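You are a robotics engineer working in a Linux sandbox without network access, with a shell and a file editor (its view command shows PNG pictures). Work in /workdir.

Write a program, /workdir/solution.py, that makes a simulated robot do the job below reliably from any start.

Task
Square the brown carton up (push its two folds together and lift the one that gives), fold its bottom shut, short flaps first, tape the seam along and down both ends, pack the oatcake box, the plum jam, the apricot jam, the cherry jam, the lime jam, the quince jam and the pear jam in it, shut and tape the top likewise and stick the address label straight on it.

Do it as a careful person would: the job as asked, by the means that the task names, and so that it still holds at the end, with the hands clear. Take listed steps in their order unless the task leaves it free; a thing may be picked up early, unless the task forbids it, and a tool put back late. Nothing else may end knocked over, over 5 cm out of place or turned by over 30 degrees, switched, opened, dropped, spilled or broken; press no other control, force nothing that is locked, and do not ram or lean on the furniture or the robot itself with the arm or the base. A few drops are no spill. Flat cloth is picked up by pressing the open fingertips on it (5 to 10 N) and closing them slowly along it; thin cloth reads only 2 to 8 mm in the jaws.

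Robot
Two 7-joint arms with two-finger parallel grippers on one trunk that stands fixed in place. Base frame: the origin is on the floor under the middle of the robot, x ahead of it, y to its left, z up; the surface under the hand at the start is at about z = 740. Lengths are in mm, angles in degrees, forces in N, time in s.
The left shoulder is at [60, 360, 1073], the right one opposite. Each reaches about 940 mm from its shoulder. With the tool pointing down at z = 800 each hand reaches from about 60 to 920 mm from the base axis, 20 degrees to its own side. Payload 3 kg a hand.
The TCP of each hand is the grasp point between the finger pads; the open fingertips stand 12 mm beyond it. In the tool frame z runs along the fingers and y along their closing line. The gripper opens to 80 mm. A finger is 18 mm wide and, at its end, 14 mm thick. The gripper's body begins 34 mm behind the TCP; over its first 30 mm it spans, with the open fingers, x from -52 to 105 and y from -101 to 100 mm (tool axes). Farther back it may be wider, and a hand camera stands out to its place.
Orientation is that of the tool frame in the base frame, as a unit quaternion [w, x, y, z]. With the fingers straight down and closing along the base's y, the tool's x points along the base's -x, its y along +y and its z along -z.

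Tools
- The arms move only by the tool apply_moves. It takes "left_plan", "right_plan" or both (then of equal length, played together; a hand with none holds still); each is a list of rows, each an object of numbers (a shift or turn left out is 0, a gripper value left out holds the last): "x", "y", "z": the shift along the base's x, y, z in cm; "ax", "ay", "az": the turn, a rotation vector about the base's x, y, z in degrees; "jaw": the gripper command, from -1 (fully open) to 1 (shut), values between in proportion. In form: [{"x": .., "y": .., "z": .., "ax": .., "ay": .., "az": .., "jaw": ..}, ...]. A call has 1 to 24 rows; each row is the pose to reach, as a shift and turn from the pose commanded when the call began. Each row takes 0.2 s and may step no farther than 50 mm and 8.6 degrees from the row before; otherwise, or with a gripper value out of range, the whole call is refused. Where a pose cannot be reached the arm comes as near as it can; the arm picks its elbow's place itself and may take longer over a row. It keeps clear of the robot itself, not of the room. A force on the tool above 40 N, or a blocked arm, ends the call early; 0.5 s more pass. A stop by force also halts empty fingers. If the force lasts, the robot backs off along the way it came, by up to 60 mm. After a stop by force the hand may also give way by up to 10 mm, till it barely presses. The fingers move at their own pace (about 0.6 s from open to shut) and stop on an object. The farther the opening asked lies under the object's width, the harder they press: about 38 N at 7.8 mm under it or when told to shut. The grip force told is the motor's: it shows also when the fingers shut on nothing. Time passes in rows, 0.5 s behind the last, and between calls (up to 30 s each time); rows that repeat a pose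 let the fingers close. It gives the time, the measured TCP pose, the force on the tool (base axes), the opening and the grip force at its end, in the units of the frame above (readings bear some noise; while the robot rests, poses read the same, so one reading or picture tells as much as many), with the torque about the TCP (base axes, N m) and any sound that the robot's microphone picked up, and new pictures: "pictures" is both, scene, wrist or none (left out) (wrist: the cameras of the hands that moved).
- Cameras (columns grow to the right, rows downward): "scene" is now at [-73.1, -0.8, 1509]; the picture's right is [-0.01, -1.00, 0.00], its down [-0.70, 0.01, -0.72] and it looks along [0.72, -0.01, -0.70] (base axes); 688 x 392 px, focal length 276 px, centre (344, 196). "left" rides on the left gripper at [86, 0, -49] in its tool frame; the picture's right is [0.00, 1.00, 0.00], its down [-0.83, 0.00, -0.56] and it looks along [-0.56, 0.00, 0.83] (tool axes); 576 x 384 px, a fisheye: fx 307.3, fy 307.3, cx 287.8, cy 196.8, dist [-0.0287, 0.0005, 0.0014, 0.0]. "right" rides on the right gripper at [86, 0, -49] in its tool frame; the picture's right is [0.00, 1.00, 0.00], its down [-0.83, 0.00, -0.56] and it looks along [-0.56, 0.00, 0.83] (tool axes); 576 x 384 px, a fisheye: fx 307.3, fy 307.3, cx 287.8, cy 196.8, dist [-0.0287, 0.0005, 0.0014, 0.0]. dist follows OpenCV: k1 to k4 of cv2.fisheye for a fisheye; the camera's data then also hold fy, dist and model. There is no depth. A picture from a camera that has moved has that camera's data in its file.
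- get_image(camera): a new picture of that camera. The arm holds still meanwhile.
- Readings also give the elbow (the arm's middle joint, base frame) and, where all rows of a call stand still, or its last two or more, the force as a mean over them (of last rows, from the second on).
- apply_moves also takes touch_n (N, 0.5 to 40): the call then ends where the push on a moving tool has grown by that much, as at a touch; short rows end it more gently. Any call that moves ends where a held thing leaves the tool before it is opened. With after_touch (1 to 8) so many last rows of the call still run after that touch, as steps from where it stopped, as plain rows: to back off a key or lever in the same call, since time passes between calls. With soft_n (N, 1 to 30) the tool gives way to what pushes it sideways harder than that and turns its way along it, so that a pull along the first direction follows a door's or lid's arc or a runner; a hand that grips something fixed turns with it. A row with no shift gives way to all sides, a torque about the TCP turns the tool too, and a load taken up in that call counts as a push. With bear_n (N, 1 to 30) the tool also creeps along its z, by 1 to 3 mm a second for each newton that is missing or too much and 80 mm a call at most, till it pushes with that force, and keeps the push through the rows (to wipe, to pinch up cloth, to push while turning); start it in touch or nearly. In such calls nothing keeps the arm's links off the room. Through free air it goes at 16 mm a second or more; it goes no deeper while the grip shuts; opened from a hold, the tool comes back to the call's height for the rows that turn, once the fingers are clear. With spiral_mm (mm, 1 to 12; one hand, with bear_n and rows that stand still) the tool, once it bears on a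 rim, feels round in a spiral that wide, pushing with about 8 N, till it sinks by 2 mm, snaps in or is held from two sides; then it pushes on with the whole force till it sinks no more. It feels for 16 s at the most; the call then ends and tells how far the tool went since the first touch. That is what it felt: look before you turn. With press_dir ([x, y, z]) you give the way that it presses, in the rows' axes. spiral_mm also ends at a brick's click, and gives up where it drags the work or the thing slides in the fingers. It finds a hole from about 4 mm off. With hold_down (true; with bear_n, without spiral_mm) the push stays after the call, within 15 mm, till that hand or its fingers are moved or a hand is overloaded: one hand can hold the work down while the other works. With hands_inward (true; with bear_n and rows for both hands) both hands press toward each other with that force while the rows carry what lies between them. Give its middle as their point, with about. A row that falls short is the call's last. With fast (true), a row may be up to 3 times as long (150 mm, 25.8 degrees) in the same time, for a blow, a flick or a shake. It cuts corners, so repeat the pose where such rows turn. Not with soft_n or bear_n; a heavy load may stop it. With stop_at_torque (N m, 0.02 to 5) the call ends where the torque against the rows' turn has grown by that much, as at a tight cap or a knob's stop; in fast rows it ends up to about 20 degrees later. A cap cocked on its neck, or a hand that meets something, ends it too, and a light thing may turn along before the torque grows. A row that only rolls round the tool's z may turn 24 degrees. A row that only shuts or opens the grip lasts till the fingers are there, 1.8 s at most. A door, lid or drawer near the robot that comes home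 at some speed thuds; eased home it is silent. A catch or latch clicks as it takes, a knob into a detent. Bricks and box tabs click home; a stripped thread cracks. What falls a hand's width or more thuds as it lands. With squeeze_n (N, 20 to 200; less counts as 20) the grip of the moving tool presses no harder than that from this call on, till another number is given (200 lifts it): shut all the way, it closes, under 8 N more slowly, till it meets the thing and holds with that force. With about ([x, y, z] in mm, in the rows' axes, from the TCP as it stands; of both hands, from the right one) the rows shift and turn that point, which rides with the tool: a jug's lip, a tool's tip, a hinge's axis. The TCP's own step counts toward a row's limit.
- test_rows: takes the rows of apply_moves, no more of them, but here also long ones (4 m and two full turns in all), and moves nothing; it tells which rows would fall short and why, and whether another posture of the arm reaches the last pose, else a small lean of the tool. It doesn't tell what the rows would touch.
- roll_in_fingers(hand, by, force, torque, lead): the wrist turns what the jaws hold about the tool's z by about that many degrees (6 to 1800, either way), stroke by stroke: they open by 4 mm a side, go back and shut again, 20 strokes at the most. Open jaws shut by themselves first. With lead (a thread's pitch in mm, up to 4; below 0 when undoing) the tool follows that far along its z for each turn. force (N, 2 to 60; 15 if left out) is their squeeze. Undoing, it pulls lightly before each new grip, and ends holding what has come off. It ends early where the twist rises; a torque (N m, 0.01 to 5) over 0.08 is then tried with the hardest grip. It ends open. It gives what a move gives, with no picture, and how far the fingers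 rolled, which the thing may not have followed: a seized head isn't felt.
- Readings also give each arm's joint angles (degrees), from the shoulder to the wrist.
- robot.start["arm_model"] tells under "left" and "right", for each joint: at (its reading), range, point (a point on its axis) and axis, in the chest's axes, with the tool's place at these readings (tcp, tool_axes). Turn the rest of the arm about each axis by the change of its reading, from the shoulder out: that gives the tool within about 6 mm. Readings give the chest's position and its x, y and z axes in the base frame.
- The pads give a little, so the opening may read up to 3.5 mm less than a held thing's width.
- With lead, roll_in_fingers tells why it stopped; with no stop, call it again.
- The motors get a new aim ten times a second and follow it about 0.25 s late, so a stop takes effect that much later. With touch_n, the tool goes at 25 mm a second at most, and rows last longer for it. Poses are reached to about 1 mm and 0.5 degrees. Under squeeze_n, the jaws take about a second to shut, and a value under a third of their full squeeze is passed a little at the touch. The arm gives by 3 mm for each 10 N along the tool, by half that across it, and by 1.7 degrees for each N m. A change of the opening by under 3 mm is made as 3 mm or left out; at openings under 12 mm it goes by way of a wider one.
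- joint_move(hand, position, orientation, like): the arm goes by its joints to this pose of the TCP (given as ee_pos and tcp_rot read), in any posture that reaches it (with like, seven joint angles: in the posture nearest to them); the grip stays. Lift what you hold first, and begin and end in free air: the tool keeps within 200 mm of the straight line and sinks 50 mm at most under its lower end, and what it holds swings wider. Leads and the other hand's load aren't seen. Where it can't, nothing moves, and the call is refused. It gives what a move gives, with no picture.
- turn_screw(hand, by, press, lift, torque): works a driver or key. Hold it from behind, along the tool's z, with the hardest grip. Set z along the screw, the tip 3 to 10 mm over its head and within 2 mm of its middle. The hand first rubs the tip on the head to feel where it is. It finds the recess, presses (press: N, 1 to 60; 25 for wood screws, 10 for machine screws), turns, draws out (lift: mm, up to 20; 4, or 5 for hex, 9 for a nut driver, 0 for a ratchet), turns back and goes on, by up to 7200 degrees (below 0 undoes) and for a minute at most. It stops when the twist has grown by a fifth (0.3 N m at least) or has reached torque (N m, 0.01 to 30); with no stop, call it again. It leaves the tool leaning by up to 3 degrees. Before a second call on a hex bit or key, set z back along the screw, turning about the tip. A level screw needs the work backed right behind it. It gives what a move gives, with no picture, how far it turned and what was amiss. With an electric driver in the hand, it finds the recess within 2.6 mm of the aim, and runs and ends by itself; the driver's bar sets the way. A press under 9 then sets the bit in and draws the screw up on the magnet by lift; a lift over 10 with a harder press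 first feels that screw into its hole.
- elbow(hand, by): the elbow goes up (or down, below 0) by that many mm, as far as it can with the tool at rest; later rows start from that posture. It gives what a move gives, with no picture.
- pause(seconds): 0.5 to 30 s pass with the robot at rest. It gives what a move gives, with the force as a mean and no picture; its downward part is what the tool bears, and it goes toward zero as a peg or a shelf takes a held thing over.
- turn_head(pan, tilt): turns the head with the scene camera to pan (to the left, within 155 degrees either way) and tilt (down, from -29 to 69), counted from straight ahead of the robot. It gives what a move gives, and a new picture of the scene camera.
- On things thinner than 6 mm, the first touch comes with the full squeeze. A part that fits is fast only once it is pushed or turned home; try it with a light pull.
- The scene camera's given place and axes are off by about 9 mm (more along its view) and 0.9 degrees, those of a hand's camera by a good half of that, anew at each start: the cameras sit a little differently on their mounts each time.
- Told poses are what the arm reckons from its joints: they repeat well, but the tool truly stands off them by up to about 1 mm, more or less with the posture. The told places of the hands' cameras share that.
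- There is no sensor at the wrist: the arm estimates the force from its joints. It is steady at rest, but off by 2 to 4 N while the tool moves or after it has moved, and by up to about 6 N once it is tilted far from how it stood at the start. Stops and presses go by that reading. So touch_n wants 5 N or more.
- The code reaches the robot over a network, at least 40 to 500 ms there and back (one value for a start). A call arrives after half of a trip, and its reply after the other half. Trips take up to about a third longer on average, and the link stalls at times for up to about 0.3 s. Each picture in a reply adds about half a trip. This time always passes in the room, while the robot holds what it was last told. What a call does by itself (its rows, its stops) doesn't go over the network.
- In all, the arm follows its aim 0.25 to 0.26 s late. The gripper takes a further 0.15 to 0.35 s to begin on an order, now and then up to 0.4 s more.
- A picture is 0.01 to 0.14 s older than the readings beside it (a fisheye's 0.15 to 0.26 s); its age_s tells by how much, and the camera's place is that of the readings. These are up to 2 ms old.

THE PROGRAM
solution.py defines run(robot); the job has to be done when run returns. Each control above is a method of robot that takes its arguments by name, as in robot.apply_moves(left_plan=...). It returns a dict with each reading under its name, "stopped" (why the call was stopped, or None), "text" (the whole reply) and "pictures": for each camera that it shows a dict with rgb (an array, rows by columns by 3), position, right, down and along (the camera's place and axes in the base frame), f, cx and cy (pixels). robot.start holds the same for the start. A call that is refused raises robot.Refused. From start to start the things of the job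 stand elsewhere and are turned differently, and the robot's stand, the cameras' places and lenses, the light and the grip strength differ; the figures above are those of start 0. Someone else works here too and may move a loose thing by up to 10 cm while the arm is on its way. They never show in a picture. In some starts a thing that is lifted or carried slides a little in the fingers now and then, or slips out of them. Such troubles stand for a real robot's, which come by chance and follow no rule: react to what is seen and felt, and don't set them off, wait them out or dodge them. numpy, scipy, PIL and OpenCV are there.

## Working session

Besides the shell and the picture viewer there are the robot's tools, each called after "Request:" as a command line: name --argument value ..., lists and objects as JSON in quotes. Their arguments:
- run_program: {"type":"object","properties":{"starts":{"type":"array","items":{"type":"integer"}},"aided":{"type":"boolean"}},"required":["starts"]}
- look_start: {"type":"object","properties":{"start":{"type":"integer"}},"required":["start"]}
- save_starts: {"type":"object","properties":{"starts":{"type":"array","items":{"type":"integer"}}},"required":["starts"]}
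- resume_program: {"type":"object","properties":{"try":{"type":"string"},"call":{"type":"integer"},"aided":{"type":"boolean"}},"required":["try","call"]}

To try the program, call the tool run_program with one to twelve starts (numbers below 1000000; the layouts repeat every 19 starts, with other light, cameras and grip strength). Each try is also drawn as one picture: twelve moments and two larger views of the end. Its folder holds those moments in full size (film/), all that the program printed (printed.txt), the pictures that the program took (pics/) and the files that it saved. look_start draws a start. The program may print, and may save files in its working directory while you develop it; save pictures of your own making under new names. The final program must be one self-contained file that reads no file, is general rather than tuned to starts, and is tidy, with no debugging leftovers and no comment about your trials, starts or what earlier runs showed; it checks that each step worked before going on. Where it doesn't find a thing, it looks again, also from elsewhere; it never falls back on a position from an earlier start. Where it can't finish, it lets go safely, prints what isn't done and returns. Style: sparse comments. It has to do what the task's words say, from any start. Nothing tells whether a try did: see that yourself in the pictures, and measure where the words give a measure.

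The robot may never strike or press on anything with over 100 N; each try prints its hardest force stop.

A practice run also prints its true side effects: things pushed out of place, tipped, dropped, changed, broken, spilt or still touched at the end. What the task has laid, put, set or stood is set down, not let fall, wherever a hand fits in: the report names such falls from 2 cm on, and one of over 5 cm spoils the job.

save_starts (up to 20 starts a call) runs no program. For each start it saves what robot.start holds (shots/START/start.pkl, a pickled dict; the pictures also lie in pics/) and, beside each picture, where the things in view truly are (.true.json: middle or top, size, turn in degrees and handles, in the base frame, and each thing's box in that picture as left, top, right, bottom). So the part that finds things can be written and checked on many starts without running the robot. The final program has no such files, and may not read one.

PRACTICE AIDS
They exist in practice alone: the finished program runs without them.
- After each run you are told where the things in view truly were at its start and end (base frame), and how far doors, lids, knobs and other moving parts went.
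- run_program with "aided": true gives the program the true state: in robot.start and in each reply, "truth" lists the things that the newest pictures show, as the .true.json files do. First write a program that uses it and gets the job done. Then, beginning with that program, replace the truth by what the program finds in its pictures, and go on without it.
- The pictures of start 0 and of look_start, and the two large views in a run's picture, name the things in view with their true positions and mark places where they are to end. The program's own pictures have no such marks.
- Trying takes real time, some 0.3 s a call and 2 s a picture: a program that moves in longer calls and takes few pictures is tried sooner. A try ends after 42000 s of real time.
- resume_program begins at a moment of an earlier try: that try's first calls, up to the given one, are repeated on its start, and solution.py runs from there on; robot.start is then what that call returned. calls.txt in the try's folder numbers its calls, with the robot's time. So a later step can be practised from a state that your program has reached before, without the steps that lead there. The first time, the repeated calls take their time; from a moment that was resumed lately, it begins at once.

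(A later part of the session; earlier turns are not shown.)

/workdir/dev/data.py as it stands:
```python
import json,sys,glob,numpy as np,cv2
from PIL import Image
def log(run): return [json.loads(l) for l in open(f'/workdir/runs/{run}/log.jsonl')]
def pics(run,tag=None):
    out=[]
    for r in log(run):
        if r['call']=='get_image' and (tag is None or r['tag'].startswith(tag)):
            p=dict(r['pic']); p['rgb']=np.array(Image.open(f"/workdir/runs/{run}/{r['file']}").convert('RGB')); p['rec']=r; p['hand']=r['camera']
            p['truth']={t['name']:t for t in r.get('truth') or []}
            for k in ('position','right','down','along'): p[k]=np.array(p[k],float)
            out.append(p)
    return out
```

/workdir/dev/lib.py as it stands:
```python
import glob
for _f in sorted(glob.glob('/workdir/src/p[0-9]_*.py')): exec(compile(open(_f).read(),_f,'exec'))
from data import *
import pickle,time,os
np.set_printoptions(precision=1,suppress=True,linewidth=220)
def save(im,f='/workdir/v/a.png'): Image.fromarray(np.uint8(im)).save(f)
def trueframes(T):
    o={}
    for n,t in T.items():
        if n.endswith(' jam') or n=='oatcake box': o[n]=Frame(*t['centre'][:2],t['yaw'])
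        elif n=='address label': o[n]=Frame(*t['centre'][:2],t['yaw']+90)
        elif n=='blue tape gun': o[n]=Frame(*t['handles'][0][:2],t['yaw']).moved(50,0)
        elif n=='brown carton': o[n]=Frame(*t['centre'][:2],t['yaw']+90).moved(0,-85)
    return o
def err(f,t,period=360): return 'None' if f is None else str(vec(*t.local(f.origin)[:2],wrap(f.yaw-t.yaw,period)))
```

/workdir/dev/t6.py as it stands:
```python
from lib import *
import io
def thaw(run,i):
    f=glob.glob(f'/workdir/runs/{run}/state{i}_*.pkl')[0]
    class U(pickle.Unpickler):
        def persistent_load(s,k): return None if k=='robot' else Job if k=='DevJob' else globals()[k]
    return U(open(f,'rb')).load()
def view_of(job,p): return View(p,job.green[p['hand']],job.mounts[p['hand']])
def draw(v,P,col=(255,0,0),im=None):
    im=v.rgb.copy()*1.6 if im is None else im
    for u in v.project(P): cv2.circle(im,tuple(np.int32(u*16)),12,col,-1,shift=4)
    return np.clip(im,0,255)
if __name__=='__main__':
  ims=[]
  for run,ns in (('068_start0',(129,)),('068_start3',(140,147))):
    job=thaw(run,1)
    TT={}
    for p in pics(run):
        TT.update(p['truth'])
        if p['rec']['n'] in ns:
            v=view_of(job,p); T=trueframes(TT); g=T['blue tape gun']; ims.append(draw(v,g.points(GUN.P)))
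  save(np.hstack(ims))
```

```bash
cd /workdir/src; sed -n 330,620p p6_job.py
```

```text
        raise Trouble('the tape gun is out of reach')

    def return_gun(self):
        def errand():
            if RIGHT in self.held:
                self.put_on_table(RIGHT, [self.gun.frame])

        self.handle(RIGHT, errand)
        if self.gun.frame.distance(self.gun_home) > 25 or abs(wrap(self.gun.frame.yaw - self.gun_home.yaw)) > 15:
            self.move_gun(self.gun_home)

    def free_places(self, hand, thing, keep_free):
        """Some good places for a thing on one hand's side, in all its turns."""
        bot, places = self.bot, []
        foot = thing.corners()[::2]
        for x in np.arange(35, 420, 12):
            for y in np.arange(bot.half_width - 48, -100, -12):
                for yaw in (0,) if thing.kind is JAR else (0, 45, 90, 135):
                    frame = bot.table.moved(x, SIDES[hand] * y, yaw)
                    reach = norm((frame.origin - SHOULDERS[hand])[:2])
                    if reach > 780 or (frame.y > self.work.y) != (hand == LEFT):
                        continue
                    spare = Thing(thing.kind, frame).gap(keep_free).min()
                    if spare > 22:
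                        room = min(bot.gap(frame.points(foot)).min(), bot.table.local(frame.points(foot))[:, 0].min() + 10)
                        if room > 10:
                            places.append((min(room, 40) + min(spare, 40) / 2 - max(0, reach - 750) / 2
                                           - frame.distance(thing.frame) / 25, frame))
        apart = []
        for _, f in sorted(places, key=lambda place: -place[0]):
            if len(apart) < 9 and all(f.distance(g) > 30 for g in apart):
                apart.append(f)
        return [f.moved(0, 0, yaw) for f in apart for yaw in range(0, 360, 30 if thing.kind is JAR else 180)]

    # ---- the steps

    def begin(self, legs, *args, hands=SIDES, like=None, frame=None):
        """Travels to where a manoeuvre on the carton starts; gives its legs, ready to play."""
        legs = {h: legs(SIDES[h], *args) for h in hands}
        self.bot.travel({h: sum(legs[h], []) for h in hands}, frame or self.carton.frame, like)
        return [dict(zip(hands, leg)) for leg in zip(*legs.values())]

    def back_out(self):
        for shift in (0, 10, 25), (0, 20, 15), (0, 0, 100):
            with suppress(Stopped):
                self.bot.shift({h: vec(*shift) * (1, side, 1) for h, side in SIDES.items()}, self.carton.frame, step=12)

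    def perform(self, legs, *args, steps):
        """Plays a manoeuvre of both hands, and backs out of it if they are stopped."""
        try:
            for leg, step in zip(self.begin(legs, *args), steps):
                self.bot.play(leg, self.carton.frame, step=step, degrees=8, rest=2)
        except Stopped:
            self.back_out()

    def square(self):
        angle = 0
        for _ in range(4):
            try:
                self.open_out(angle)
            except Stopped:
                self.back_out()
            angle = self.inspect(lying, [85])[0]
            if abs(angle - 90) < 14:
                return
            angle = 0 if angle < 6 else min(angle, 80)
        raise Trouble('the carton does not stay square')

    def open_out(self, angle):
        """Opens the carton well past square, since its creases spring back."""
        bot = self.bot
        for last_try in False, False, True:
            frame, slide = self.carton.frame, (0, 0, 0) if angle else self.slide
            down, meet, lift, let_go, over, to_stop, back = self.begin(opening_legs, angle, slide)
            bot.play(down, frame, step=20)
            if angle or last_try or lies_flat_at(self.look(*SIDES), frame):
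                break
            self.inspect(lying, [0])
            self.slide = self.best_slide()
            self.look_over()
            self.make_room()
        bot.play(meet, frame, step=8)
        bot.play(lift, frame, step=5, degrees=4, rest=2)
        self.carton.frame = frame.moved(*slide).moved(0, 25 * (1 - cos(angle)) - 47)
        bot.play({RIGHT: let_go[RIGHT]}, frame, step=3)
        bot.play({LEFT: let_go[LEFT]}, frame, step=25)
        bot.play(over, frame, step=6, rest=1)
        with suppress(Stopped):
            bot.play({RIGHT: to_stop[RIGHT]}, frame, step=5, touch_n=10)
        bot.play(back, frame, step=10)

    def tumble(self, how, shape, angles):
        """Takes the carton between both hands, turns it and sets it down at the work place."""
        bot = self.bot
        for _ in range(3):
            frame = self.carton.frame
            with suppress(Stopped):
                near, meet, carry, release, away = self.begin(lambda side: tumbling_legs(side, frame, self.work, **how), frame=BASE)
                bot.play(near, step=30)
                bot.play(meet, step=4)
                bot.play({h: [clasp(side, frame, how['low'], how['rolls'][0], how['dips'][0])] for h, side in SIDES.items()},
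                         step=3, rest=2)
                if (bot.force(LEFT) - bot.force(RIGHT)) @ frame.R[:, 1] / 2 > 9:
                    break
            self.back_out()
            self.inspect(shape, angles)
        else:
            raise Trouble('the hands get no hold on the carton')
        bot.play(carry, step=14, degrees=6)
        self.carton.frame = self.work
        try:
            bot.play(release, step=3)
            bot.play(away)
        except Stopped:
            self.back_out()

    def shut(self, shape, rim, angles):
        """Folds the short flaps in, then the long ones over them, creasing each so that it stays."""
        for _ in range(9):
            angles = self.inspect(shape, angles)
            short, long = min(angles[:2]), min(angles[2:])
            if short > 70 and long > 35:
                return
            if short > 70 and long > 13:
                self.perform(crease_long_legs, rim, steps=(40, 8, 10, 30))
                angles = HALF_SHUT
            elif short > 35:
                self.perform(tuck_legs, rim, steps=(40, 8, 40, 8, 20))
                angles = [85, 85, 25, 25]
            else:
                self.perform(crease_short_legs, rim, short - 2, steps=(40, 12, 25))
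                angles = [50, 50, *angles[2:]]
        raise Trouble('the flaps do not stay folded')

    def tape(self, shape, rim):
        angles = HALF_SHUT
        for _ in range(2):
            if self.carton.frame.distance(self.work) > 10 or abs(self.carton.frame.yaw - self.work.yaw) > 2.5:
                self.tumble(dict(low=rim - 20, high=rim - 20, rolls=(0, 0), dips=(12, 12), carry=rim - 20), shape, angles)
                self.inspect(shape, angles)
            self.run_tape(shape, rim)
            angles = self.inspect(shape, SHUT)
            if min(angles[2:]) > 78 and tape_gaps(self.views, self.carton.frame, rim + LID) == 0:
                return
        raise Trouble('the tape does not hold the seam')

    def run_tape(self, shape, rim):
        bot, frame = self.bot, self.carton.frame

        def get_ready():
            self.take_gun()
            near, shut, *holding = self.begin(hold_legs, rim, hands=[LEFT])
            bot.play(near, frame)
            bot.play(shut, frame, rest=2)
            self.carton.blocks = bounds(shape(SHUT))
            return holding + self.begin(taping_legs, self.held[RIGHT][1], rim + LID, hands=[RIGHT], like=TAPING_POSTURE)

        ease, aside, back, stay, leave, down, meet, up, *_ = self.handle(RIGHT, get_ready)
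        bot.play(down, frame, rest=2)
        tare = bot.force(RIGHT)[2]
        bot.play(meet, frame, step=4, rest=2)
        bot.play(up, frame, step=5, degrees=3, rest=2)
        sink = bot.press({RIGHT: -UP}, lambda: bot.force(RIGHT)[2] - tare, 9, 5.6, 5)
        first, second, end, cut, away = ({RIGHT: leg} for leg in taping_legs(-1, self.held[RIGHT][1], rim + LID, sink)[3:])
        bot.play(first, frame, step=8, rest=2)
        bot.play(ease, frame, step=4)
        bot.play(aside, frame)
        bot.play(second, frame, step=8, degrees=4, rest=2)
        bot.play(back, frame)
        bot.play(stay, frame, step=5, rest=2)
        bot.play(end, frame, step=5, rest=2)
        bot.play(cut, frame, step=8, degrees=3)
        bot.play(leave, frame)
        self.handle(RIGHT, lambda: RIGHT in self.held and bot.play(away, frame))
        self.return_gun()

    def spread(self):
        """Bends the top flaps outward, so that the hands fit in."""
        angles = [0] * 4
        for _ in range(6):
            angles = self.inspect(TOP_UP, angles)
            if max(angles[:2]) > -42:
                self.perform(spread_short_legs, steps=(25, 10, 25))
                angles = [*SPREAD[:2], *angles[2:]]
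            elif max(angles[2:]) > -11:
                self.perform(spread_long_legs, steps=(25, 10, 25))
                angles = SPREAD
            else:
                return
        raise Trouble('the top flaps do not stay open')

    def pack(self):
        """The box goes in the middle, and three jars at each end."""
        slots = {side: list(SLOTS) for side in SIDES.values()}
        for thing in self.goods:
            hand = self.hand_for(thing)
            side = SIDES[hand] if slots[SIDES[hand]] else -SIDES[hand]
            slot = (28, 0, 0, 0, 0) if thing is self.box else slots[side].pop(0)
            require(any(self.handle(hand, lambda: self.stow(hand, thing, side, *slot)) for _ in range(3)),
                    f'the {thing.name} does not go in')

    def stow(self, hand, thing, side, x, y, yaw, pitch, tilt):
        bot, frame = self.bot, self.carton.frame
        self.fetch(hand, thing, pitch)
        if thing is self.box:
            pose = vec(x, y, BOX_TOP + 1), DOWN
        else:
            lean = Rx(side * 10) @ Rz(yaw) @ Ry(-tilt)
            foot = vec(x, side * y, TABLE + 8 + 25 * norm(lean[2, :2]))
            pose = foot + lean @ UP * (self.held[hand][1][0][2] - TABLE), lean @ Ry(-pitch) @ DOWN
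        stowed = self.put(hand, frame, pose, 7, 190, 120)
        if stowed:
            bot.travel({hand: [(vec(0, SIDES[hand] * 250, TABLE + 290), DOWN, 80)]}, frame)
        else:
            self.put_on_table(hand, self.free_places(hand, thing, self.swept(False)))
            self.inspect(TOP_UP, SPREAD)
        return stowed

    def peel_label(self):
        bot = self.bot
        near, scoop, peel, lift = peeling_legs()
        for _ in range(4):
            planned = self.label.frame = Frame(self.label.frame.x, self.label.frame.y, wrap(self.label.frame.yaw, 180, bot.table.yaw))
            bot.travel({LEFT: [(*w, 26) for w in near + scoop + lift]}, planned)
            bot.play({LEFT: near}, planned)
            if not self.refind(self.label, self.look(LEFT)):
                self.look_for(LEFT, self.label)
            elif self.label.frame.distance(planned) < 10:
                frame = self.label.frame.moved(0, 0, 180 * round((planned.yaw - self.label.frame.yaw) / 180))
                bot.play({LEFT: scoop}, frame, step=5, rest=1)
                bot.grip(LEFT, 0, squeeze_n=20)
                with suppress(Slipped):
                    bot.play({LEFT: peel}, frame, step=4)
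                bot.play({LEFT: lift}, frame, step=15)
                if not LABEL.fit(self.look(LEFT), frame):
                    return
        raise Trouble('the label does not come off its stand')

    def stick_label(self):
        bot, frame = self.bot, self.carton.frame
        self.peel_label()
        bot.load[LEFT] = np.array([(0, 0, 110)])
        near, lay, off, away = self.begin(labelling_legs, hands=[LEFT])
        bot.play(near, frame, step=15, rest=3)
        with suppress(Slipped):
            bot.play(lay, frame, step=6, rest=1)
        bot.load[LEFT] = np.zeros((0, 3))
        bot.grip(LEFT, 12)
        bot.play(off, frame, step=5)
        bot.play(away, frame, step=15)
        place = self.find_stuck_label()
        spots = [(vec(x, 0, RIM + LID + 12), Rz(90 * np.sign(place.yaw)).T @ crosswise(1, 0), 30) for x in (-38, 0, 38)]
        bot.travel({LEFT: [offset(w, 0, 0, z) for w in spots for z in (30, 0)]}, place)
        for spot in spots:
            bot.play({LEFT: [offset(spot, 0, 0, 12)]}, place)
            require(bot.feel(LEFT, place.at(*spot[0]) - 6 * UP, 7), 'the label is not pressed on')
            bot.shift({LEFT: 14 * UP}, step=10)
        require(abs(wrap(self.find_stuck_label().yaw - self.carton.frame.yaw, 90)) < 8, 'the label is not straight')

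    def find_stuck_label(self):
        self.inspect(TOP_UP, SHUT)
        place = STUCK_LABEL.fit(self.views, STUCK_LABEL.search(self.views, self.carton.frame, 260, 320)[0][1])
        require(place, 'the label is not on the carton')
        return place

    def steps(self):
        return (('looking round', self.survey),
                ('making room', self.make_room),
                ('squaring the carton', self.square),
                ('standing it bottom up', lambda: self.tumble(TURN_UP, lying, [85])),
                ('shutting the bottom', lambda: self.shut(BOTTOM_UP, HIGH_RIM, [0] * 4)),
                ('taping the bottom', lambda: self.tape(BOTTOM_UP, HIGH_RIM)),
                ('turning it over', lambda: self.tumble(TURN_OVER, BOTTOM_UP, SHUT)),
                ('spreading the top flaps', self.spread),
                ('packing', self.pack),
                ('shutting the top', lambda: self.shut(TOP_UP, RIM, SPREAD)),
                ('taping the top', lambda: self.tape(TOP_UP, RIM)),
                ('sticking the label on', self.stick_label),
                ('drawing the hands back', self.look_over))
```

```bash
cd /workdir/src; cat p2_view.py p5_carton.py
```

```text
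# ---------------------------------------------------------------- cameras

def ramp(value, zero, one):
    return np.clip((value - zero) / (one - zero), 0, 1)


def log_colours(rgb):
    """Redness and blueness against green, and brightness."""
    r, g, b = np.log(cv2.GaussianBlur(rgb, (0, 0), .7) + 3).transpose(2, 0, 1)
    return np.dstack([r - g, b - g, g])


def table_colour(picture):
    """The largest greenish surface in a picture; all colours are judged against it."""
    colours = log_colours(cv2.blur(np.asarray(picture['rgb'], np.float32), (5, 5))).reshape(-1, 3)
    colours = colours[colours[:, 2] > 3.8]
    green = np.median(colours[colours[:, 0] < np.percentile(colours[:, 0], 8)], 0)
    for _ in range(4):
        green = np.median(colours[(abs(colours - green)[:, :2] < .05).all(1)], 0)
    return green


COLOURS = {
    'green': lambda r, b, light: ramp(abs(r), .11, .06) * ramp(b, .12, .06) * ramp(light, -1.5, -1.2),
    'gold': lambda r, b, light: np.maximum(ramp(r, .14, .26) * ramp(b, -.3, -.42) * ramp(b, -1.05, -.9),
                                           ramp(light, .45, .6) * ramp(b - r, -.08, -.2)),
    'yellow': lambda r, b, light: ramp(r, .1, .22) * ramp(b, -.75, -.98),
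    'brown': lambda r, b, light: ramp(r - b / 2, .2, .36) * ramp(b, -.95, -.75),
    'blue': lambda r, b, light: ramp(b - r / 2, .22, .42),
    'white': lambda r, b, light: ramp(light, -.05, .25) * ramp(b, -.02, .05) * ramp(r, .03, .1),
}


class View:
    """A picture with its camera; mount is the camera's true shift and turn from its told place."""

    def __init__(self, picture, green, mount):
        self.rgb = np.asarray(picture['rgb'], np.float32)
        self.colours = (log_colours(self.rgb) - green).astype(np.float32)
        self.fields = {}
        self.focal = vec(picture['f'], picture.get('fy', picture['f']))
        self.centre = vec(picture['cx'], picture['cy'])
        self.dist = picture['dist'] if picture.get('model') == 'fisheye' else None
        self.told = vec(*picture['position']), Rotation.from_matrix(
            np.c_[picture['right'], picture['down'], picture['along']]).as_matrix()
        self.seat(mount)
        self.clear = np.ones(self.rgb.shape[:2], np.float32)
        if self.dist is not None:
            v, u = np.indices(self.clear.shape)
            off = abs(u - self.centre[0])
            self.clear[(v > self.centre[1] + 58) & (off > 75) | (np.hypot(off, v - self.centre[1]) > 310)] = 0

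    def seat(self, mount):
        self.position = self.told[0] + self.told[1] @ mount[:3]
        self.axes = self.told[1] @ turn(mount[3:])

    def bend(self, t):
        return 1 + sum(k * t ** (2 * i + 2) for i, k in enumerate(self.dist))

    def project(self, P):
        Q = (P - self.position) @ self.axes
        if self.dist is None:
            return self.centre + self.focal * Q[..., :2] / np.maximum(Q[..., 2:], 1e-6)
        r = np.hypot(Q[..., :1], Q[..., 1:2]) + 1e-9
        t = np.arctan2(r, Q[..., 2:])
        return self.centre + self.focal * Q[..., :2] * t * self.bend(np.minimum(t, 1.4)) / r

    def rays(self, pixels):
        flat = (pixels - self.centre) / self.focal
        t = r = np.linalg.norm(flat, axis=-1, keepdims=True) + 1e-9
        for _ in range(4):
            t = r / self.bend(t)
        return np.concatenate([flat / r * np.sin(t), np.cos(t)], -1) @ self.axes.T

    def field(self, colour):
        if colour not in self.fields:
            self.fields[colour] = COLOURS[colour](*self.colours.transpose(2, 0, 1)).astype(np.float32)
        return self.fields[colour]

    def edges(self, pixels, outward, colour, reach):
        """Where a colour ends along these lines in the picture, and how clearly."""
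        steps = np.arange(-reach - 4, reach + 4.1, .5)
        lines = pixels[:, None] + outward[:, None] * steps[:, None]
        profile = sample(self.field(colour), lines)
        drop = cv2.filter2D(profile, -1, vec(*[1] * 6, 0, 0, 0, *[-1] * 6)[None] / 6) - abs(steps) / reach / 12
        drop[:, abs(steps) > reach] = -1
        rough = drop.argmax(1)
        rows = np.arange(len(pixels))
        change = np.linalg.norm(np.gradient(cv2.blur(sample(self.rgb, lines), (3, 1)), axis=1), axis=2)
        weights = change ** 3 * np.exp(-((steps - steps[rough, None]) / 2) ** 2) + 1e-9
        found = pixels + outward * ((weights @ steps) / weights.sum(1))[:, None]
        return found, drop[rows, rough] * sample(self.clear, found[None])[0]


def sample(image, pixels):
    pixels = pixels.astype(np.float32)
    return cv2.remap(image, pixels[..., 0], pixels[..., 1], cv2.INTER_LINEAR)


def overhead(views, colour, frame, xs, ys, z):
    """A map of one colour at one height, the mean of all views, and where it is seen at all."""
    P = frame.points(np.dstack([*np.meshgrid(xs, ys), np.full((len(ys), len(xs)), z)]))
    total, seen = 0, 0
    for view in views:
        pixels, rays = view.project(P), view.position - P
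        weight = sample(view.clear, pixels) * ramp(rays[..., 2] / np.linalg.norm(rays, axis=2), .2, .9) ** 2
        total, seen = total + weight * sample(view.field(colour), pixels), seen + weight
    return (total / np.maximum(seen, 1e-3)).astype(np.float32), seen > 1e-3


def normals(view, P, along, out):
    """The picture's unit directions across an edge, pointing to the side of out."""
    pixels = view.project(P)
    across = (view.project(P + along) - pixels) @ np.array([[0, 1], [-1, 0]])
    across *= np.sign(((view.project(P + out) - pixels) * across).sum(1, keepdims=True))
    return pixels, across / (np.linalg.norm(across, axis=1, keepdims=True) + 1e-9)


# ---------------------------------------------------------------- things on the table

def disc(x, y, z, radius):
    N = np.array([vec(cos(a), sin(a), 0) for a in range(0, 360, 10)])
    return vec(x, y, z) + radius * N, N


def oblong(x, y, z, length, width, trim=5):
    P, N = [], []
    for angle, half, side in ((0, length, width), (90, width, length), (180, length, width), (270, width, length)):
        for t in np.linspace(trim - side / 2, side / 2 - trim, max(3, min(24, int(side / 5)))):
            P.append(vec(x, y, z) + Rz(angle) @ vec(half / 2, t, 0))
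            N.append(Rz(angle)[:, 0])
    return np.array(P), np.array(N)


class Kind:
    """How a thing looks from above (rims of one colour) and the room it takes.

    A rim that is not flat counts only where it faces away from the camera.
    A block is (x, y, half length, half width, corner radius, top)."""

    def __init__(self, name, colour, rims, flat, yaws, blocks):
        self.name, self.colour, self.rims, self.yaws, self.blocks = name, colour, rims, yaws, blocks
        self.P, self.N = (np.concatenate(parts) for parts in zip(*rims))
        self.rim = np.concatenate([np.full(len(rim[0]), k) for k, rim in enumerate(rims)])
        self.flat = np.array(flat)[self.rim]
        self.top = self.P[:, 2].mean()

    def stencil(self, yaw, cell):
        half = int(np.linalg.norm(self.P[:, :2], axis=1).max() / cell) + 6
        mask = np.zeros((2 * half + 1,) * 2, np.uint8)
        for P, _ in self.rims:
            cv2.fillPoly(mask, [np.int32(((P @ Rz(yaw).T)[:, :2] / cell + half) * 16)], 1, shift=4)
        inner = cv2.erode(mask, np.ones((3, 3)))
        ring = cv2.dilate(mask, np.ones((9, 9))) - cv2.dilate(mask, np.ones((3, 3)))
        return (inner / inner.sum() - ring / ring.sum()).astype(np.float32)

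    def search(self, views, frame, length, width, count=1, cell=3):
        """The best places for it in an oblong round a frame, as (score, frame)."""
        xs, ys = np.arange(-length / 2, length / 2, cell), np.arange(-width / 2, width / 2, cell)
        plan, _ = overhead(views, self.colour, frame, xs, ys, self.top)
        scores = np.array([cv2.filter2D(plan, -1, self.stencil(yaw, cell), borderType=cv2.BORDER_CONSTANT)
                           for yaw in self.yaws])
        found = []
        for _ in range(count):
            k, j, i = np.unravel_index(scores.argmax(), scores.shape)
            found.append((float(scores[k, j, i]), frame.moved(xs[i], ys[j], self.yaws[k])))
            scores[:, np.hypot(*np.meshgrid(xs - xs[i], ys - ys[j])) < 42] = -1
        return found

    def sightings(self, view, frame, reach):
        """Rim points with the pixels where they are seen; which points these are, and which were looked for."""
        P, N = frame.points(self.P), self.N @ frame.R.T
        pixels, outward = normals(view, P, np.cross(UP, N), N)
        rays = P - view.position
        rays /= np.linalg.norm(rays, axis=1, keepdims=True)
        due = (self.flat | ((rays * N).sum(1) > -.05)) & (rays[:, 2] < -.3) & (sample(view.clear, pixels[None])[0] > .9)
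        found, strength = view.edges(pixels, outward, self.colour, reach)
        good = due & (strength > .4)
        return (self.P[good], found[good], outward[good]), good, due

    def fit(self, views, frame, reaches=(10, 5, 3)):
        """Moves a frame onto the rims in the pictures. Gives it, or None unless each rim matches."""
        for reach in reaches:
            seen, good, due = zip(*(self.sightings(view, frame, reach) for view in views))
            if np.sum(good) < 8:
                return None
            result = least_squares(
                lambda x: np.concatenate([misses(view, frame.moved(*x), *s) for view, s in zip(views, seen)]),
                np.zeros(3 if len(self.yaws) > 1 else 2), loss='cauchy', f_scale=reach / 4)
            frame = frame.moved(*result.x)
        on, near, wanted = self.rim[np.nonzero(good)[1]], abs(result.fun) < 2.2, self.rim[np.nonzero(due)[1]]
        return frame if all(near[on == k].sum() > max(4, (wanted == k).sum() / 2) for k in range(len(self.rims))) else None


def misses(view, frame, P, found, outward):
    return ((view.project(frame.points(P)) - found) * outward).sum(1)


JAR_TOP, BOX_TOP, LABEL_TOP = TABLE + 64, TABLE + 60, TABLE + 75
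JAR = Kind('jar', 'gold', [disc(0, 0, JAR_TOP, 22.1)], [False], [0], [(0, 0, 0, 0, 25, JAR_TOP)])
BOX = Kind('oatcake box', 'yellow', [oblong(0, 0, BOX_TOP, 100, 40)], [False], range(-90, 90, 5),
           [(0, 0, 50, 20, 0, BOX_TOP)])
LABEL = Kind('label', 'white', [oblong(0, 0, LABEL_TOP, 114, 76)], [True], range(-90, 90, 5),
             [(26, 0, 59, 60, 0, LABEL_TOP)])
STUCK_LABEL = Kind('label', 'white', [oblong(0, 0, TABLE + 105, 114, 76)], [True], range(-90, 90, 5), [])
GUN = Kind('tape gun', 'blue', [oblong(-44.4, 0, TABLE + 43.7, 131, 21, 7), disc(79, 27, TABLE + 55, 37)], [False, True],
           range(-180, 180, 5),
           [(-46, 0, 64, 11, 0, TABLE + 45), (79, 26, 0, 0, 55, TABLE + 58), (155, -25, 30, 10, 12, TABLE + 55)])
FLAT = Kind('flat carton', 'brown', [oblong(0, 0, TABLE + 9, 268, 410)], [False], range(-60, 60, 2),
            [(0, 0, 136, 205, 0, TABLE + 14)])


class Thing:
    def __init__(self, kind, frame):
        self.kind, self.frame, self.name, self.blocks = kind, frame, kind.name, kind.blocks

    def corners(self):
        return np.array([(x + i * (length + radius * .85), y + j * (width + radius * .85), z)
                         for x, y, length, width, radius, top in self.blocks
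                         for i in (-1, 0, 1) for j in (-1, 0, 1) for z in (TABLE, top)])

    def gap(self, P):
        Q = self.frame.local(P)
        gap = np.inf
        for x, y, length, width, radius, top in self.blocks:
            beside = np.linalg.norm(np.maximum(abs(Q[..., :2] - (x, y)) - (length, width), 0), axis=-1) - radius
            over = Q[..., 2] - top
            gap = np.minimum(gap, np.where((beside > 0) & (over > 0), np.hypot(beside, over), np.maximum(beside, over)))
        return gap


def find_table(views):
    """The frame at the middle of the table's near edge, with x into the table, and its half width."""
    xs, ys = np.arange(-200, 1500, 5), np.arange(-1300, 1300, 5)
    plan, _ = overhead(views, 'green', BASE, xs, ys, TABLE)
    mask = cv2.morphologyEx(np.uint8(cv2.blur(plan, (3, 3)) > .5), cv2.MORPH_OPEN, np.ones((7, 7)))
    _, parts, stats, _ = cv2.connectedComponentsWithStats(mask)
    j, i = np.nonzero((stats[:, cv2.CC_STAT_AREA] > 1500)[parts] & (mask > 0))
    if not len(i):
        raise Trouble('no table in sight')
    P = np.c_[xs[i], ys[j], 0 * i]
    rect = cv2.minAreaRect(np.float32(P[:, :2]))
    frame = Frame(0, 0, wrap(rect[2], 90, about=bearing(rect[0])))
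    low, high = frame.local(P).min(0), frame.local(P).max(0)
    return frame.moved(low[0], (low[1] + high[1]) / 2), (high[1] - low[1]) / 2


def calibrate(views, jars):
    """Finds how each hand's camera sits on its mount from the jars' lids, seen from all sides."""
    hands = list(views)
    spread = np.tile(vec(4, 4, 4, .4, .4, .4), len(hands))
    x = np.r_[0 * spread, np.ravel([(f.x, f.y) for f in jars])]

    def place(x):
        for hand, mount in zip(hands, x[:len(spread)].reshape(-1, 6)):
            for view in views[hand]:
                view.seat(mount)
        return [Frame(*xy, 0) for xy in x[len(spread):].reshape(-1, 2)]

    def residuals(x):
        frames = place(x)
        return np.concatenate([x[:len(spread)] / spread] + [misses(view, frames[k], *s) / 2 for view, k, s in seen])

    seen = []
    for view in sum(views.values(), []):
        for k, rough in enumerate(jars):
            score, frame = JAR.search([view], rough, 96, 96)[0]
            frame = JAR.fit([view], frame) if score > .5 and frame.distance(rough) < 22 else None
            if frame is not None:
                seen.append((view, k, JAR.sightings(view, frame, 3)[0]))
    for scale in (5, .7):
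        x = least_squares(residuals, x, loss='cauchy', f_scale=scale, x_scale='jac').x
    place(x)
    return dict(zip(hands, x[:len(spread)].reshape(-1, 6)))


JAMS = {'plum': (.30, .08, -1.35), 'apricot': (.42, -.40, -.83), 'cherry': (.53, -.03, -1.15),
        'lime': (-.03, -.40, -.64), 'quince': (.60, -.16, -.96), 'pear': (.19, -.41, -.42)}


def name_jams(views, jars):
    """Names the jars by the colour under their lids, and gives them in the order of packing."""
    costs = []
    for jar in jars:
        P, N = disc(jar.frame.x, jar.frame.y, JAR_TOP - 19, 24)
        colours = [np.mean(list(JAMS.values()), 0)]
        for view in views:
            rays = (view.position - P) / np.linalg.norm(view.position - P, axis=1, keepdims=True)
            pixels = view.project(P)[None]
            seen = ((rays * N).sum(1) > .4) & (rays[:, 2] > .55) & (sample(view.clear, pixels)[0] > .9)
            colours += list(sample(view.colours, pixels)[0][seen])
        costs.append((((np.median(colours, 0) - list(JAMS.values())) * (1, 1, .4)) ** 2).sum(1))
    jars = [jars[i] for i in linear_sum_assignment(np.transpose(costs))[1]]
    for jar, name in zip(jars, JAMS):
        jar.name = name + ' jam'
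    return jars


# ---------------------------------------------------------------- seeing the carton

def lying(angles):
    """The panels of the carton on its side, its end walls at an angle to the table."""
    dy, dz = 170 * cos(angles[0]), 170 * sin(angles[0])
    ring = [(120 + dy / 2, 0), (dy / 2 - 120, 0), (-120 - dy / 2, dz + 6), (120 - dy / 2, dz + 6)]
    ring = [(y + 3 * np.sign(y), z + TABLE) for y, z in ring]
    return np.array([[(-134, *a), (134, *a), (134, *b), (-134, *b)] for a, b in zip(ring, np.roll(ring, 1, 0))])


def upright(rim):
    """The panels of the standing carton, by the angles of its left, right, far and near flap."""
    def panels(angles):
        found = [[(-LONG, -SHORT, TABLE + 8), (LONG, -SHORT, TABLE + 8), (LONG, SHORT, TABLE + 8), (-LONG, SHORT, TABLE + 8)]]
        for out, half, width, z, angle in zip(np.array([(0, 1, 0), (0, -1, 0), (1, 0, 0), (-1, 0, 0)]),
                                              (SHORT, SHORT, LONG, LONG), (LONG, LONG, SHORT, SHORT),
                                              (rim, rim, rim + LONG_RIM, rim + LONG_RIM), angles):
            across, hinge = np.cross(UP, out), out * half + UP * z
            foot, wall = out * (half + 2) + UP * TABLE, across * (width + 2)
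            tip, flap = hinge + FLAP * (UP * cos(angle) - out * sin(angle)), across * (width - 3)
            found += [[foot - wall, foot + wall, hinge + 2 * out + wall, hinge + 2 * out - wall],
                      [hinge - flap, hinge + flap, tip + flap, tip - flap]]
        return np.array(found)
    return panels


TOP_UP, BOTTOM_UP = upright(RIM), upright(HIGH_RIM)


def bounds(panels):
    return [(0, 0, abs(panels[..., 0]).max(), abs(panels[..., 1]).max(), 0, panels[..., 2].max())]


class Likeness:
    """Scores how well panels cover what is brown in a picture, and how well their borders lie on its edges."""

    def __init__(self, view, around, cell, spare, blur, edges):
        pixels = view.project(around)
        low = np.maximum(pixels.min(0) - spare, 0)
        high = np.maximum(low + 30, np.minimum(pixels.max(0) + spare, view.clear.shape[::-1]))
        grid = np.dstack(np.meshgrid(np.arange(low[0], high[0], cell), np.arange(low[1], high[1], cell)))
        self.shape, self.eye = grid.shape[:2], view.position
        self.rays = np.float32(view.rays(grid).reshape(-1, 3).T)
        clear = sample(view.clear, grid)
        brown, light = (sample(cv2.GaussianBlur(f, (0, 0), blur), grid) for f in (view.field('brown'), view.colours[..., 2]))
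        self.cover = (2 * brown - 1) * clear * ramp(light, -2.2, -1.4)
        changes = [abs(np.diff(light, axis=axis)) / .25 + abs(np.diff(brown, axis=axis)) / .5 for axis in (0, 1)]
        self.borders = [(np.tanh(c) - .3) * np.delete(clear, 0, axis) for axis, c in enumerate(changes) if edges]

    def labels(self, panels):
        """The number of the nearest panel in each direction, 0 for none."""
        corner = panels[:, 0]
        inverse = np.linalg.inv(np.stack([panels[:, 1] - corner, panels[:, 3] - corner, corner - self.eye], 2))
        labels, nearest = np.zeros(self.rays.shape[1], np.uint8), np.zeros(self.rays.shape[1], np.float32)
        for k, (a, b, nearness) in enumerate(np.float32(inverse) @ self.rays, 1):
            hit = (np.minimum(a, b) > 0) & (np.maximum(np.maximum(a, b), nearest) < nearness)
            labels[hit], nearest[hit] = k, nearness[hit]
        return labels.reshape(self.shape)

    def score(self, panels):
        labels = self.labels(panels)
        return self.cover[labels > 0].sum() + sum(b[np.diff(labels, axis=axis) > 0].sum() for axis, b in enumerate(self.borders))

    def match(self, panels):
        """From -1 to 1: how brown the panels are, less how brown the band round them is."""
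        inside = np.uint8(self.labels(panels) > 0)
        band = cv2.dilate(inside, np.ones((17, 17))) - inside
        return (self.cover[inside > 0].sum() / (inside.sum() + 1) - self.cover[band > 0].sum() / (band.sum() + 1)) / 2


def fit_carton(views, frame, shape, angles, choices=()):
    """The carton's frame and the angles of its shape, each out of some choices, and how well that matches."""
    def panels(x):
        return frame.moved(*x[:3]).points(shape(x[3:]))

    def best(options):
        return max(options, key=lambda x: sum(scorer.score(panels(x)) for scorer in scorers))

    def climb(x, steps):
        for _ in range(12):
            before = x
            for step in steps:
                x = best([x, x + step, x - step])
            if x is before:
                break
        return x

    x = vec(0, 0, 0, *angles)
    steps = np.diag(vec(1, 1, .4, *[1.5] * len(angles)))[:None if len(choices) else 3]
    for size in 12, 4, 1.5:
        scorers = [Likeness(view, panels(x).reshape(-1, 3), 3, 70, 1, True) for view in views]
        for i in range(3, len(steps)):
            x = best([x] + [np.r_[x[:i], a, x[i + 1:]] for a in choices])
        x = climb(x, size * steps)
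    scorers = [Likeness(view, panels(x).reshape(-1, 3), 1.5, 18, 4, False) for view in views]
    for size in 1.2, .4:
        x = climb(x, size * steps[:3])
    return frame.moved(*x[:3]), list(x[3:]), min(scorer.match(panels(x)) for scorer in scorers)


def lies_flat_at(views, frame):
    """Whether there is card under all four corners."""
    return all(sample(view.field('brown'), view.project(frame.points(np.array([[(x, y, TABLE + 6) for x in (-122, 122)]])))).min() > .5
               for view, y in zip(views, (192, -192)))


def tape_gaps(views, frame, top):
    """How many of some spots along the seam and down both ends are no more orange than the card beside them."""
    gaps = 0
    for view, side in zip(views, (1, -1)):
        spots = [(side * y, top) for y in (10, 40, 70, 100)] + [(side * (SHORT + 2), top - z) for z in (20, 32)]
        P = frame.points(np.array([[(x, y, z) for x in (-10, 0, 10, -50, -42, 42, 50)] for y, z in spots]))
        blueness = sample(view.colours[..., 1], view.project(P))
        gaps += int((np.median(blueness[:, 3:], 1) - np.median(blueness[:, :3], 1) < .1).sum())
    return gaps
```

```bash
cd /workdir/dev; cat fake.py; cat ed.py; cat t17.py; nproc; ls /workdir/runs | tail -12
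```

```text
# offline kinematic dry run of the whole job on a saved layout
from lib import *
import sys,traceback
class Refused(Exception): pass
class FakeRobot:
    Refused=Refused
    def __init__(s,n):
        s.start=pickle.load(open(f'/workdir/shots/{n}/start.pkl','rb')); s.st={k:v for k,v in s.start.items() if k!='pictures'}
        ch=vec(*s.start['chest position']); s.arms={h:Arm(s.start['arm_model'][h],ch) for h in SIDES}
        s.q={h:vec(*s.st[h+'_joint angles'])[None] for h in SIDES}; s.aim={}
        for h in SIDES:
            w,x,y,z=s.st[h+'_tcp_rot']; s.aim[h]=vec(*s.st[h+'_ee_pos']),Rotation.from_quat([x,y,z,w]).as_matrix()
        s.t=0; s.n=0; s.job=None; s.minw={h:0 for h in SIDES}; s.warn=[]
    def out(s,text=''):
        for h in SIDES:
            p,R=s.aim[h]; x,y,z,w=Rotation.from_matrix(R).as_quat()
            s.st[h+'_ee_pos']=list(p); s.st[h+'_tcp_rot']=[w,x,y,z]; s.st[h+'_joint angles']=list(s.q[h][0])
        s.st['left_contact_force']=[0,15,9]; s.st['right_contact_force']=[0,-15,0]
        s.n+=1; return {**s.st,'text':text,'stopped':None,'pictures':{}}
    def where(s): return '>'.join(f'{x.name}:{x.lineno}' for x in traceback.extract_stack() if ('p6_' in x.filename or x.name=='travel' and 'p3_' in x.filename) and x.name not in('<lambda>','<genexpr>','handle','errand','begin'))
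    def apply_moves(s,left_plan=None,right_plan=None,**o):
        text=''; plans={h:p for h,p in ((LEFT,left_plan),(RIGHT,right_plan)) if p}; base=dict(s.aim); n=len(next(iter(plans.values()))); assert 1<=n<=24
        for i in range(n):
            for h,plan in plans.items():
                r=plan[i]; p=base[h][0]+10*vec(r['x'],r['y'],r['z']); R=turn(vec(r['ax'],r['ay'],r['az']))@base[h][1]
                assert norm(p-s.aim[h][0])<50.01 and norm(rotvec(R@s.aim[h][1].T))<8.61,'row too long'
                s.q[h],miss=s.arms[h].follow(s.q[h],p,R,4); s.aim[h]=p,R
                if miss[0]>8: s.warn.append(f'miss {miss[0]:.0f} {h} {s.where()}')
                m=s.job.bot.margin(h,s.q[h])[0]
                if m<0: s.warn.append(f'links {m:.0f} {why(s.job.bot,h,s.q[h][0],None)[0]} {h} {s.where()}')
                s.st[h+'_gripper_width']=max(40*(1-r['jaw']),s.minw[h] if r['jaw']>.99 else 0)
            P={h:s.aim[h][0]+hand_points(s.st[h+'_gripper_width'])@s.aim[h][1].T for h in SIDES}
            d=np.linalg.norm(P[LEFT][:,None]-P[RIGHT],axis=2).min()
            if d<12: s.warn.append(f'hands {d:.0f} {s.where()}')
            for h in plans:
                for t in s.job.bot.things:
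                    if t is not s.job.carton and t is not s.target and t.gap(P[h]).min()<3: s.warn.append(f'near {t.name} {t.gap(P[h]).min():.0f} {h} {s.where()}')
        s.t+=.2*n+.8; return s.out(text)
    def joint_move(s,hand,position,orientation,like):
        w,x,y,z=orientation; s.aim[hand]=vec(*position),Rotation.from_quat([x,y,z,w]).as_matrix()
        s.q[hand],_=s.arms[hand].follow(vec(*like)[None],*s.aim[hand],10); s.t+=5; s.jm=getattr(s,'jm',0)+1; return s.out()
    def pause(s,seconds): s.t+=seconds; return s.out()
    target=None
def layout(n):
    T={}
    for f in glob.glob(f'/workdir/shots/{n}/pics/*.true.json'):
        for t in json.load(open(f))['things']: T[t['name']]=t
    return T
exec(open('/workdir/dev/fakejob.py').read())
def dry(n,last=99):
    r=FakeRobot(n); job=FakeJob(r); r.job=job; job.n=n; res=[]
    for i,(name,step) in enumerate(job.steps()):
        if i>last: break
        t=time.time()
        try: step()
        except Exception as e:
            res.append(f"FAIL {name} {'>'.join(f'{x.name}:{x.lineno}' for x in traceback.extract_tb(e.__traceback__)[1:])} {e}"); break
    seen={}
    for w in [w for w in r.warn if not(w.startswith('hands') and int(w.split()[1])>=5)]: seen.setdefault(' '.join(x for x in w.split() if not x.lstrip('-').isdigit()),w)
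    return f"{n}: t={r.t:.0f} calls={r.n} jm={getattr(r,'jm',0)} moved={getattr(job,'puts',0)} "+'\n    '.join(res+list(seen.values())[:8])
if __name__=='__main__':
    from multiprocessing import Pool
    ns=list(map(int,sys.argv[1:])) or range(19)
    with Pool(min(len(ns),os.cpu_count())) as p:
        for o in p.imap(dry,ns): print(o,flush=True)
def sub(f,*pairs):
    p='/workdir/src/'+f; s=open(p).read()
    for a,b in zip(pairs[::2],pairs[1::2]):
        assert s.count(a)==1,(f,s.count(a),a[:80]); s=s.replace(a,b)
    open(p,'w').write(s)
def between(f,a,b,new):
    p='/workdir/src/'+f; s=open(p).read(); assert s.count(a)==1,(f,s.count(a),a); i=s.index(a); j=s.index(b,i+1) if b else len(s)
    open(p,'w').write(s[:i]+new+s[j:])
import json,glob,re,sys,numpy as np
from scipy.spatial.transform import Rotation as Ro
for f in sorted(glob.glob(f'/workdir/runs/{sys.argv[1]}*/log.jsonl')):
    line=[];last=None
    for l in open(f):
        r=json.loads(l); w=r.get('where','')
        if r['call']=='apply_moves' and 'run_tape' in w and 'get_ready' not in w and 'return_gun' not in w:
            m=re.search(r'heard: ([a-z, ]+)',r['note']); s=''.join(x[0].upper() if x[0]=='s' else x[0] for x in m[1].replace(' ','').split(',')) if m else ''
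            p=r['right_ee_pos']; F=r['right_contact_force']
            if last is None or np.linalg.norm(np.subtract(p,last))>.5 or s:
                line.append(f"{'P' if 'press' in w else ''}({F[1]:.0f},{F[2]:.0f},{r['right_wrist_torque'][0]:.1f}){s}")
            last=p; n=r['n']
        elif line and r['call']!='say': print(f.split('/')[-2],n,' '.join(line)); line=[]; last=None
2
070_start11
070_start13
070_start3
071_start0
071_start11
071_start13
071_start3
072_start0
072_start11
072_start13
072_start3
073_start0
```

```bash
cd /workdir/dev; cat lib.py fakejob.py; cat t19.py 2>/dev/null | head -40; ls
```

```text
import glob
for _f in sorted(glob.glob('/workdir/src/p[0-9]_*.py')): exec(compile(open(_f).read(),_f,'exec'))
from data import *
import pickle,time,os
np.set_printoptions(precision=1,suppress=True,linewidth=220)
def save(im,f='/workdir/v/a.png'): Image.fromarray(np.uint8(im)).save(f)
def trueframes(T):
    o={}
    for n,t in T.items():
        if n.endswith(' jam') or n=='oatcake box': o[n]=Frame(*t['centre'][:2],t['yaw'])
        elif n=='address label': o[n]=Frame(*t['centre'][:2],t['yaw']+90)
        elif n=='blue tape gun': o[n]=Frame(*t['handles'][0][:2],t['yaw']).moved(50,0)
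        elif n=='brown carton': o[n]=Frame(*t['centre'][:2],t['yaw']+90).moved(0,-85)
    return o
def err(f,t,period=360): return 'None' if f is None else str(vec(*t.local(f.origin)[:2],wrap(f.yaw-t.yaw,period)))
import lib
def _req(c,m):
    if not c and any(k in m for k in ('safe way','out of reach','no place','no room')): raise Trouble(m)
lib.require=_req; lib.lies_flat_at=lambda *a:True; lib.tape_gaps=lambda *a:0; lib.LABEL.fit=lambda *a:None
class FakeJob(Job):
    carton=None
    def look(s,*hands): s.robot.t+=1; return [None]*len(hands)
    def survey(s):
        b=s.bot; T={}
        for m in [int(x) for x in os.listdir('/workdir/shots') if int(x)%19==s.n]: T.update(layout(m))
        F=trueframes(T)
        for k,d in (('left wall',-120),('back wall',85)):
            if 'brown carton '+k in T: W=T['brown carton '+k]; F['brown carton']=Frame(*W['centre'][:2],wrap(bearing(W['axis'])-180)).moved(0,d)
        G={3:(861,-356,-1),7:(879,-380,-7),11:(946,-294,22),13:(835,-279,13),14:(856,-295,4)}.get(s.n,(834,-371+(100 if s.n in(4,8) else 0),10))
        F['blue tape gun']=Frame(*G).moved(-43,-17)
        b.table,b.half_width=find_table([View(p,table_colour(p),np.zeros(6)) for p in s.robot.start['pictures'].values()])
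        for x,y,z,yaw,pitch in SURVEY: b.travel({h:[(vec(x,k*y,z),Rz(k*yaw)@Ry(pitch)@DOWN,80)] for h,k in SIDES.items()},b.table)
        s.box,s.label,s.gun,s.carton=(Thing(k,F[n]) for k,n in((BOX,'oatcake box'),(LABEL,'address label'),(GUN,'blue tape gun'),(FLAT,'brown carton')))
        s.label.frame=s.label.frame.moved(0,0,wrap(s.label.frame.yaw,180)-s.label.frame.yaw); s.carton.frame=Frame(s.carton.frame.x,s.carton.frame.y,wrap(s.carton.frame.yaw))
        jars=[]
        for n in JAMS: t=Thing(JAR,Frame(F[n+' jam'].x,F[n+' jam'].y,0)); t.name=n+' jam'; jars.append(t)
        b.things=[s.box,s.label,s.gun,s.carton]+jars; s.goods=[s.box]+jars; s.settle()
    def refind(s,thing,*a):
        s.robot.target=thing
        for h in SIDES: s.robot.minw[h]={JAR:49,BOX:39,GUN:22}.get(thing.kind,0)
        return True
    def look_over(s): s.bot.travel({h:[(vec(40,k*310,1050),DOWN,80)] for h,k in SIDES.items()},s.bot.table)
    def fit_carton(s,shape,angles,choices=()): return s.carton.frame,angles,1
    def find_stuck_label(s): s.inspect(TOP_UP,SHUT); return s.carton.frame.moved(44,30,90 if s.n%2 else -90)
    def put_on_table(s,*a,**k): s.puts=getattr(s,'puts',0)+1; return Job.put_on_table(s,*a,**k)
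def why(b,hand,q,skip):
    P,r=b.arms[hand].links(q[None]); o={'slack%d'%np.minimum(q-b.arms[hand].low,b.arms[hand].high-q).argmin():3*b.arms[hand].slack(q[None])[0],'trunk':np.hypot(P[0,:,0],P[0,:,1]).min()-190,'table':(P[0,:,2]-TABLE-r).min(),'wall':((b.half_width+15-abs(b.table.local(P)[0,:,1]))-r).min()}
    for t in [t for t in b.things if t is not skip]: g=t.gap(P)[0]-r; o[t.name+str(g.argmin())]=g.min()
    k=min(o,key=o.get); return k,round(o[k])
def explain(b,hand,path,skip=None):
    m,top,entry,_,Q=b.plan(hand,path,None); onward=densify([entry]+path); Q=b.postures(hand,*entry[:2]); o=f'{hand} plan {m:.0f} from {b.aim[hand][0]} q {b.joints(hand)} entry {entry[0]} room {b.room_along(hand,[top]+swing(hand,top,entry)):.0f} n={len(Q)}'
    if len(Q):
        M=b.trace(hand,Q,onward)[1]; q=Q[M.argmax()]; o+=f' best {M.max():.0f} {q}'; w=[]
        for i,x in enumerate(onward): q,miss=b.arms[hand].follow(q[None],*x[:2]); q=q[0]; w.append((why(b,hand,q,skip)[::-1],i,round(miss[0])))
        o+=f' {min(w)} of {len(onward)} miss {max(x[2] for x in w)}'
    return o
_travel=Pilot.travel
def travel(b,paths,frame=BASE,like=None,detour=False,skip=None):
    try: return _travel(b,paths,frame,like,detour)
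    except Trouble as e:
        raise Trouble(str(e)+''.join('\n      '+explain(b,h,[frame.pose(*w) for w in p],skip) for h,p in paths.items()))
Pilot.travel=travel
_choose=Job.choose
def choose(s,hand,options,thing):
    c=_choose(s,hand,options,thing)
    if c is None and len(options)<=4:
        for f,g in options[:2]:
            p,R,o=f.pose(*g)
            s.robot.warn.insert(0,f"CHOOSE {thing.name} room{s.bot.room_along(hand,[(p+UP*z,R) for z in (0,20,50,100)],opening=o,skip=thing):.0f} stretch{norm(p-210*R[:,2]-SHOULDERS[hand]):.0f} "+explain(s.bot,hand,[f.pose(*offset(g,0,0,z)) for z in (45,0,45)]))
    return c
FakeJob.choose=choose
if os.environ.get('V'):
  _t2=Pilot.travel
  def travel2(b,paths,frame=BASE,like=None,detour=False):
    for h,p in paths.items():
        w=b.plan(h,[frame.pose(*x) for x in p],like)
        if w.arc or len(w.postures):
            import lib; A=lib.AMPLE; lib.AMPLE=-999; m0=b.plan(h,[frame.pose(*x) for x in p],None).margin; lib.AMPLE=A
            print(h[0],'arc' if w.arc else 'JM ',b.robot.where()[-40:],'%.0f->%.0f'%(m0,w.margin),b.joints(h).round(),w.postures[0].round() if len(w.postures) else len(w.arc))
    return _t2(b,paths,frame,like,detour)
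  Pilot.travel=travel2

def plot(job,P=None,f='/workdir/v/a.png'):
    xs,ys=np.arange(1200,200,-2),np.arange(760,-660,-2); G=np.dstack([*np.meshgrid(xs,ys,indexing='ij'),np.full((len(xs),len(ys)),TABLE)])
    im=np.full(G.shape,255,np.uint8); L=job.bot.table.local(G); im[(L[...,0]>0)&(abs(L[...,1])<job.bot.half_width)]=(200,230,200)
    for t in job.bot.things: im[t.gap(G)<=0]={JAR:(200,150,0),BOX:(255,255,0),GUN:(0,0,255),LABEL:(0,0,0),FLAT:(170,120,80)}[t.kind]
    for h in SIDES: im[abs(np.linalg.norm((G-SHOULDERS[h])[...,:2],axis=2)-760)<1.5]=(0,150,0)
    for p in [] if P is None else P: cv2.circle(im,(int((760-p[1])/2),int((1200-p[0])/2)),1,(255,0,0),-1)
    return im
from t6 import *
ims=[]
for run,ns in (('072_start3',(132,136)),('072_start11',(443,448))):
    job=thaw(run,1); TT={}
    for p in pics(run):
        TT.update(p['truth'])
        if p['rec']['n'] in ns:
            v=view_of(job,p); g=trueframes(TT)['blue tape gun']; ims.append(draw(v,g.points(GUN.P)))
save(np.vstack([np.hstack(ims[:2]),np.hstack(ims[2:])]))
cam.py
data.py
e.py
e1.py
ed.py
fake.py
fakejob.py
flap.py
flap2.py
flap3.py
flip.py
kin.py
last.sh
lay.py
lg.py
lib.py
lib0.py
mk.sh
pack.py
sheet.py
swivel.py
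t1.py
t10.py
t11.py
t12.py
t13.py
t14.py
t15.py
t16.py
t17.py
t18.py
t19.py
t2.py
t20.py
t21.py
t3.py
t4.py
t5.py
t6.py
t7.py
t8.py
t9.py
tape.py
top.py
turn.py
```

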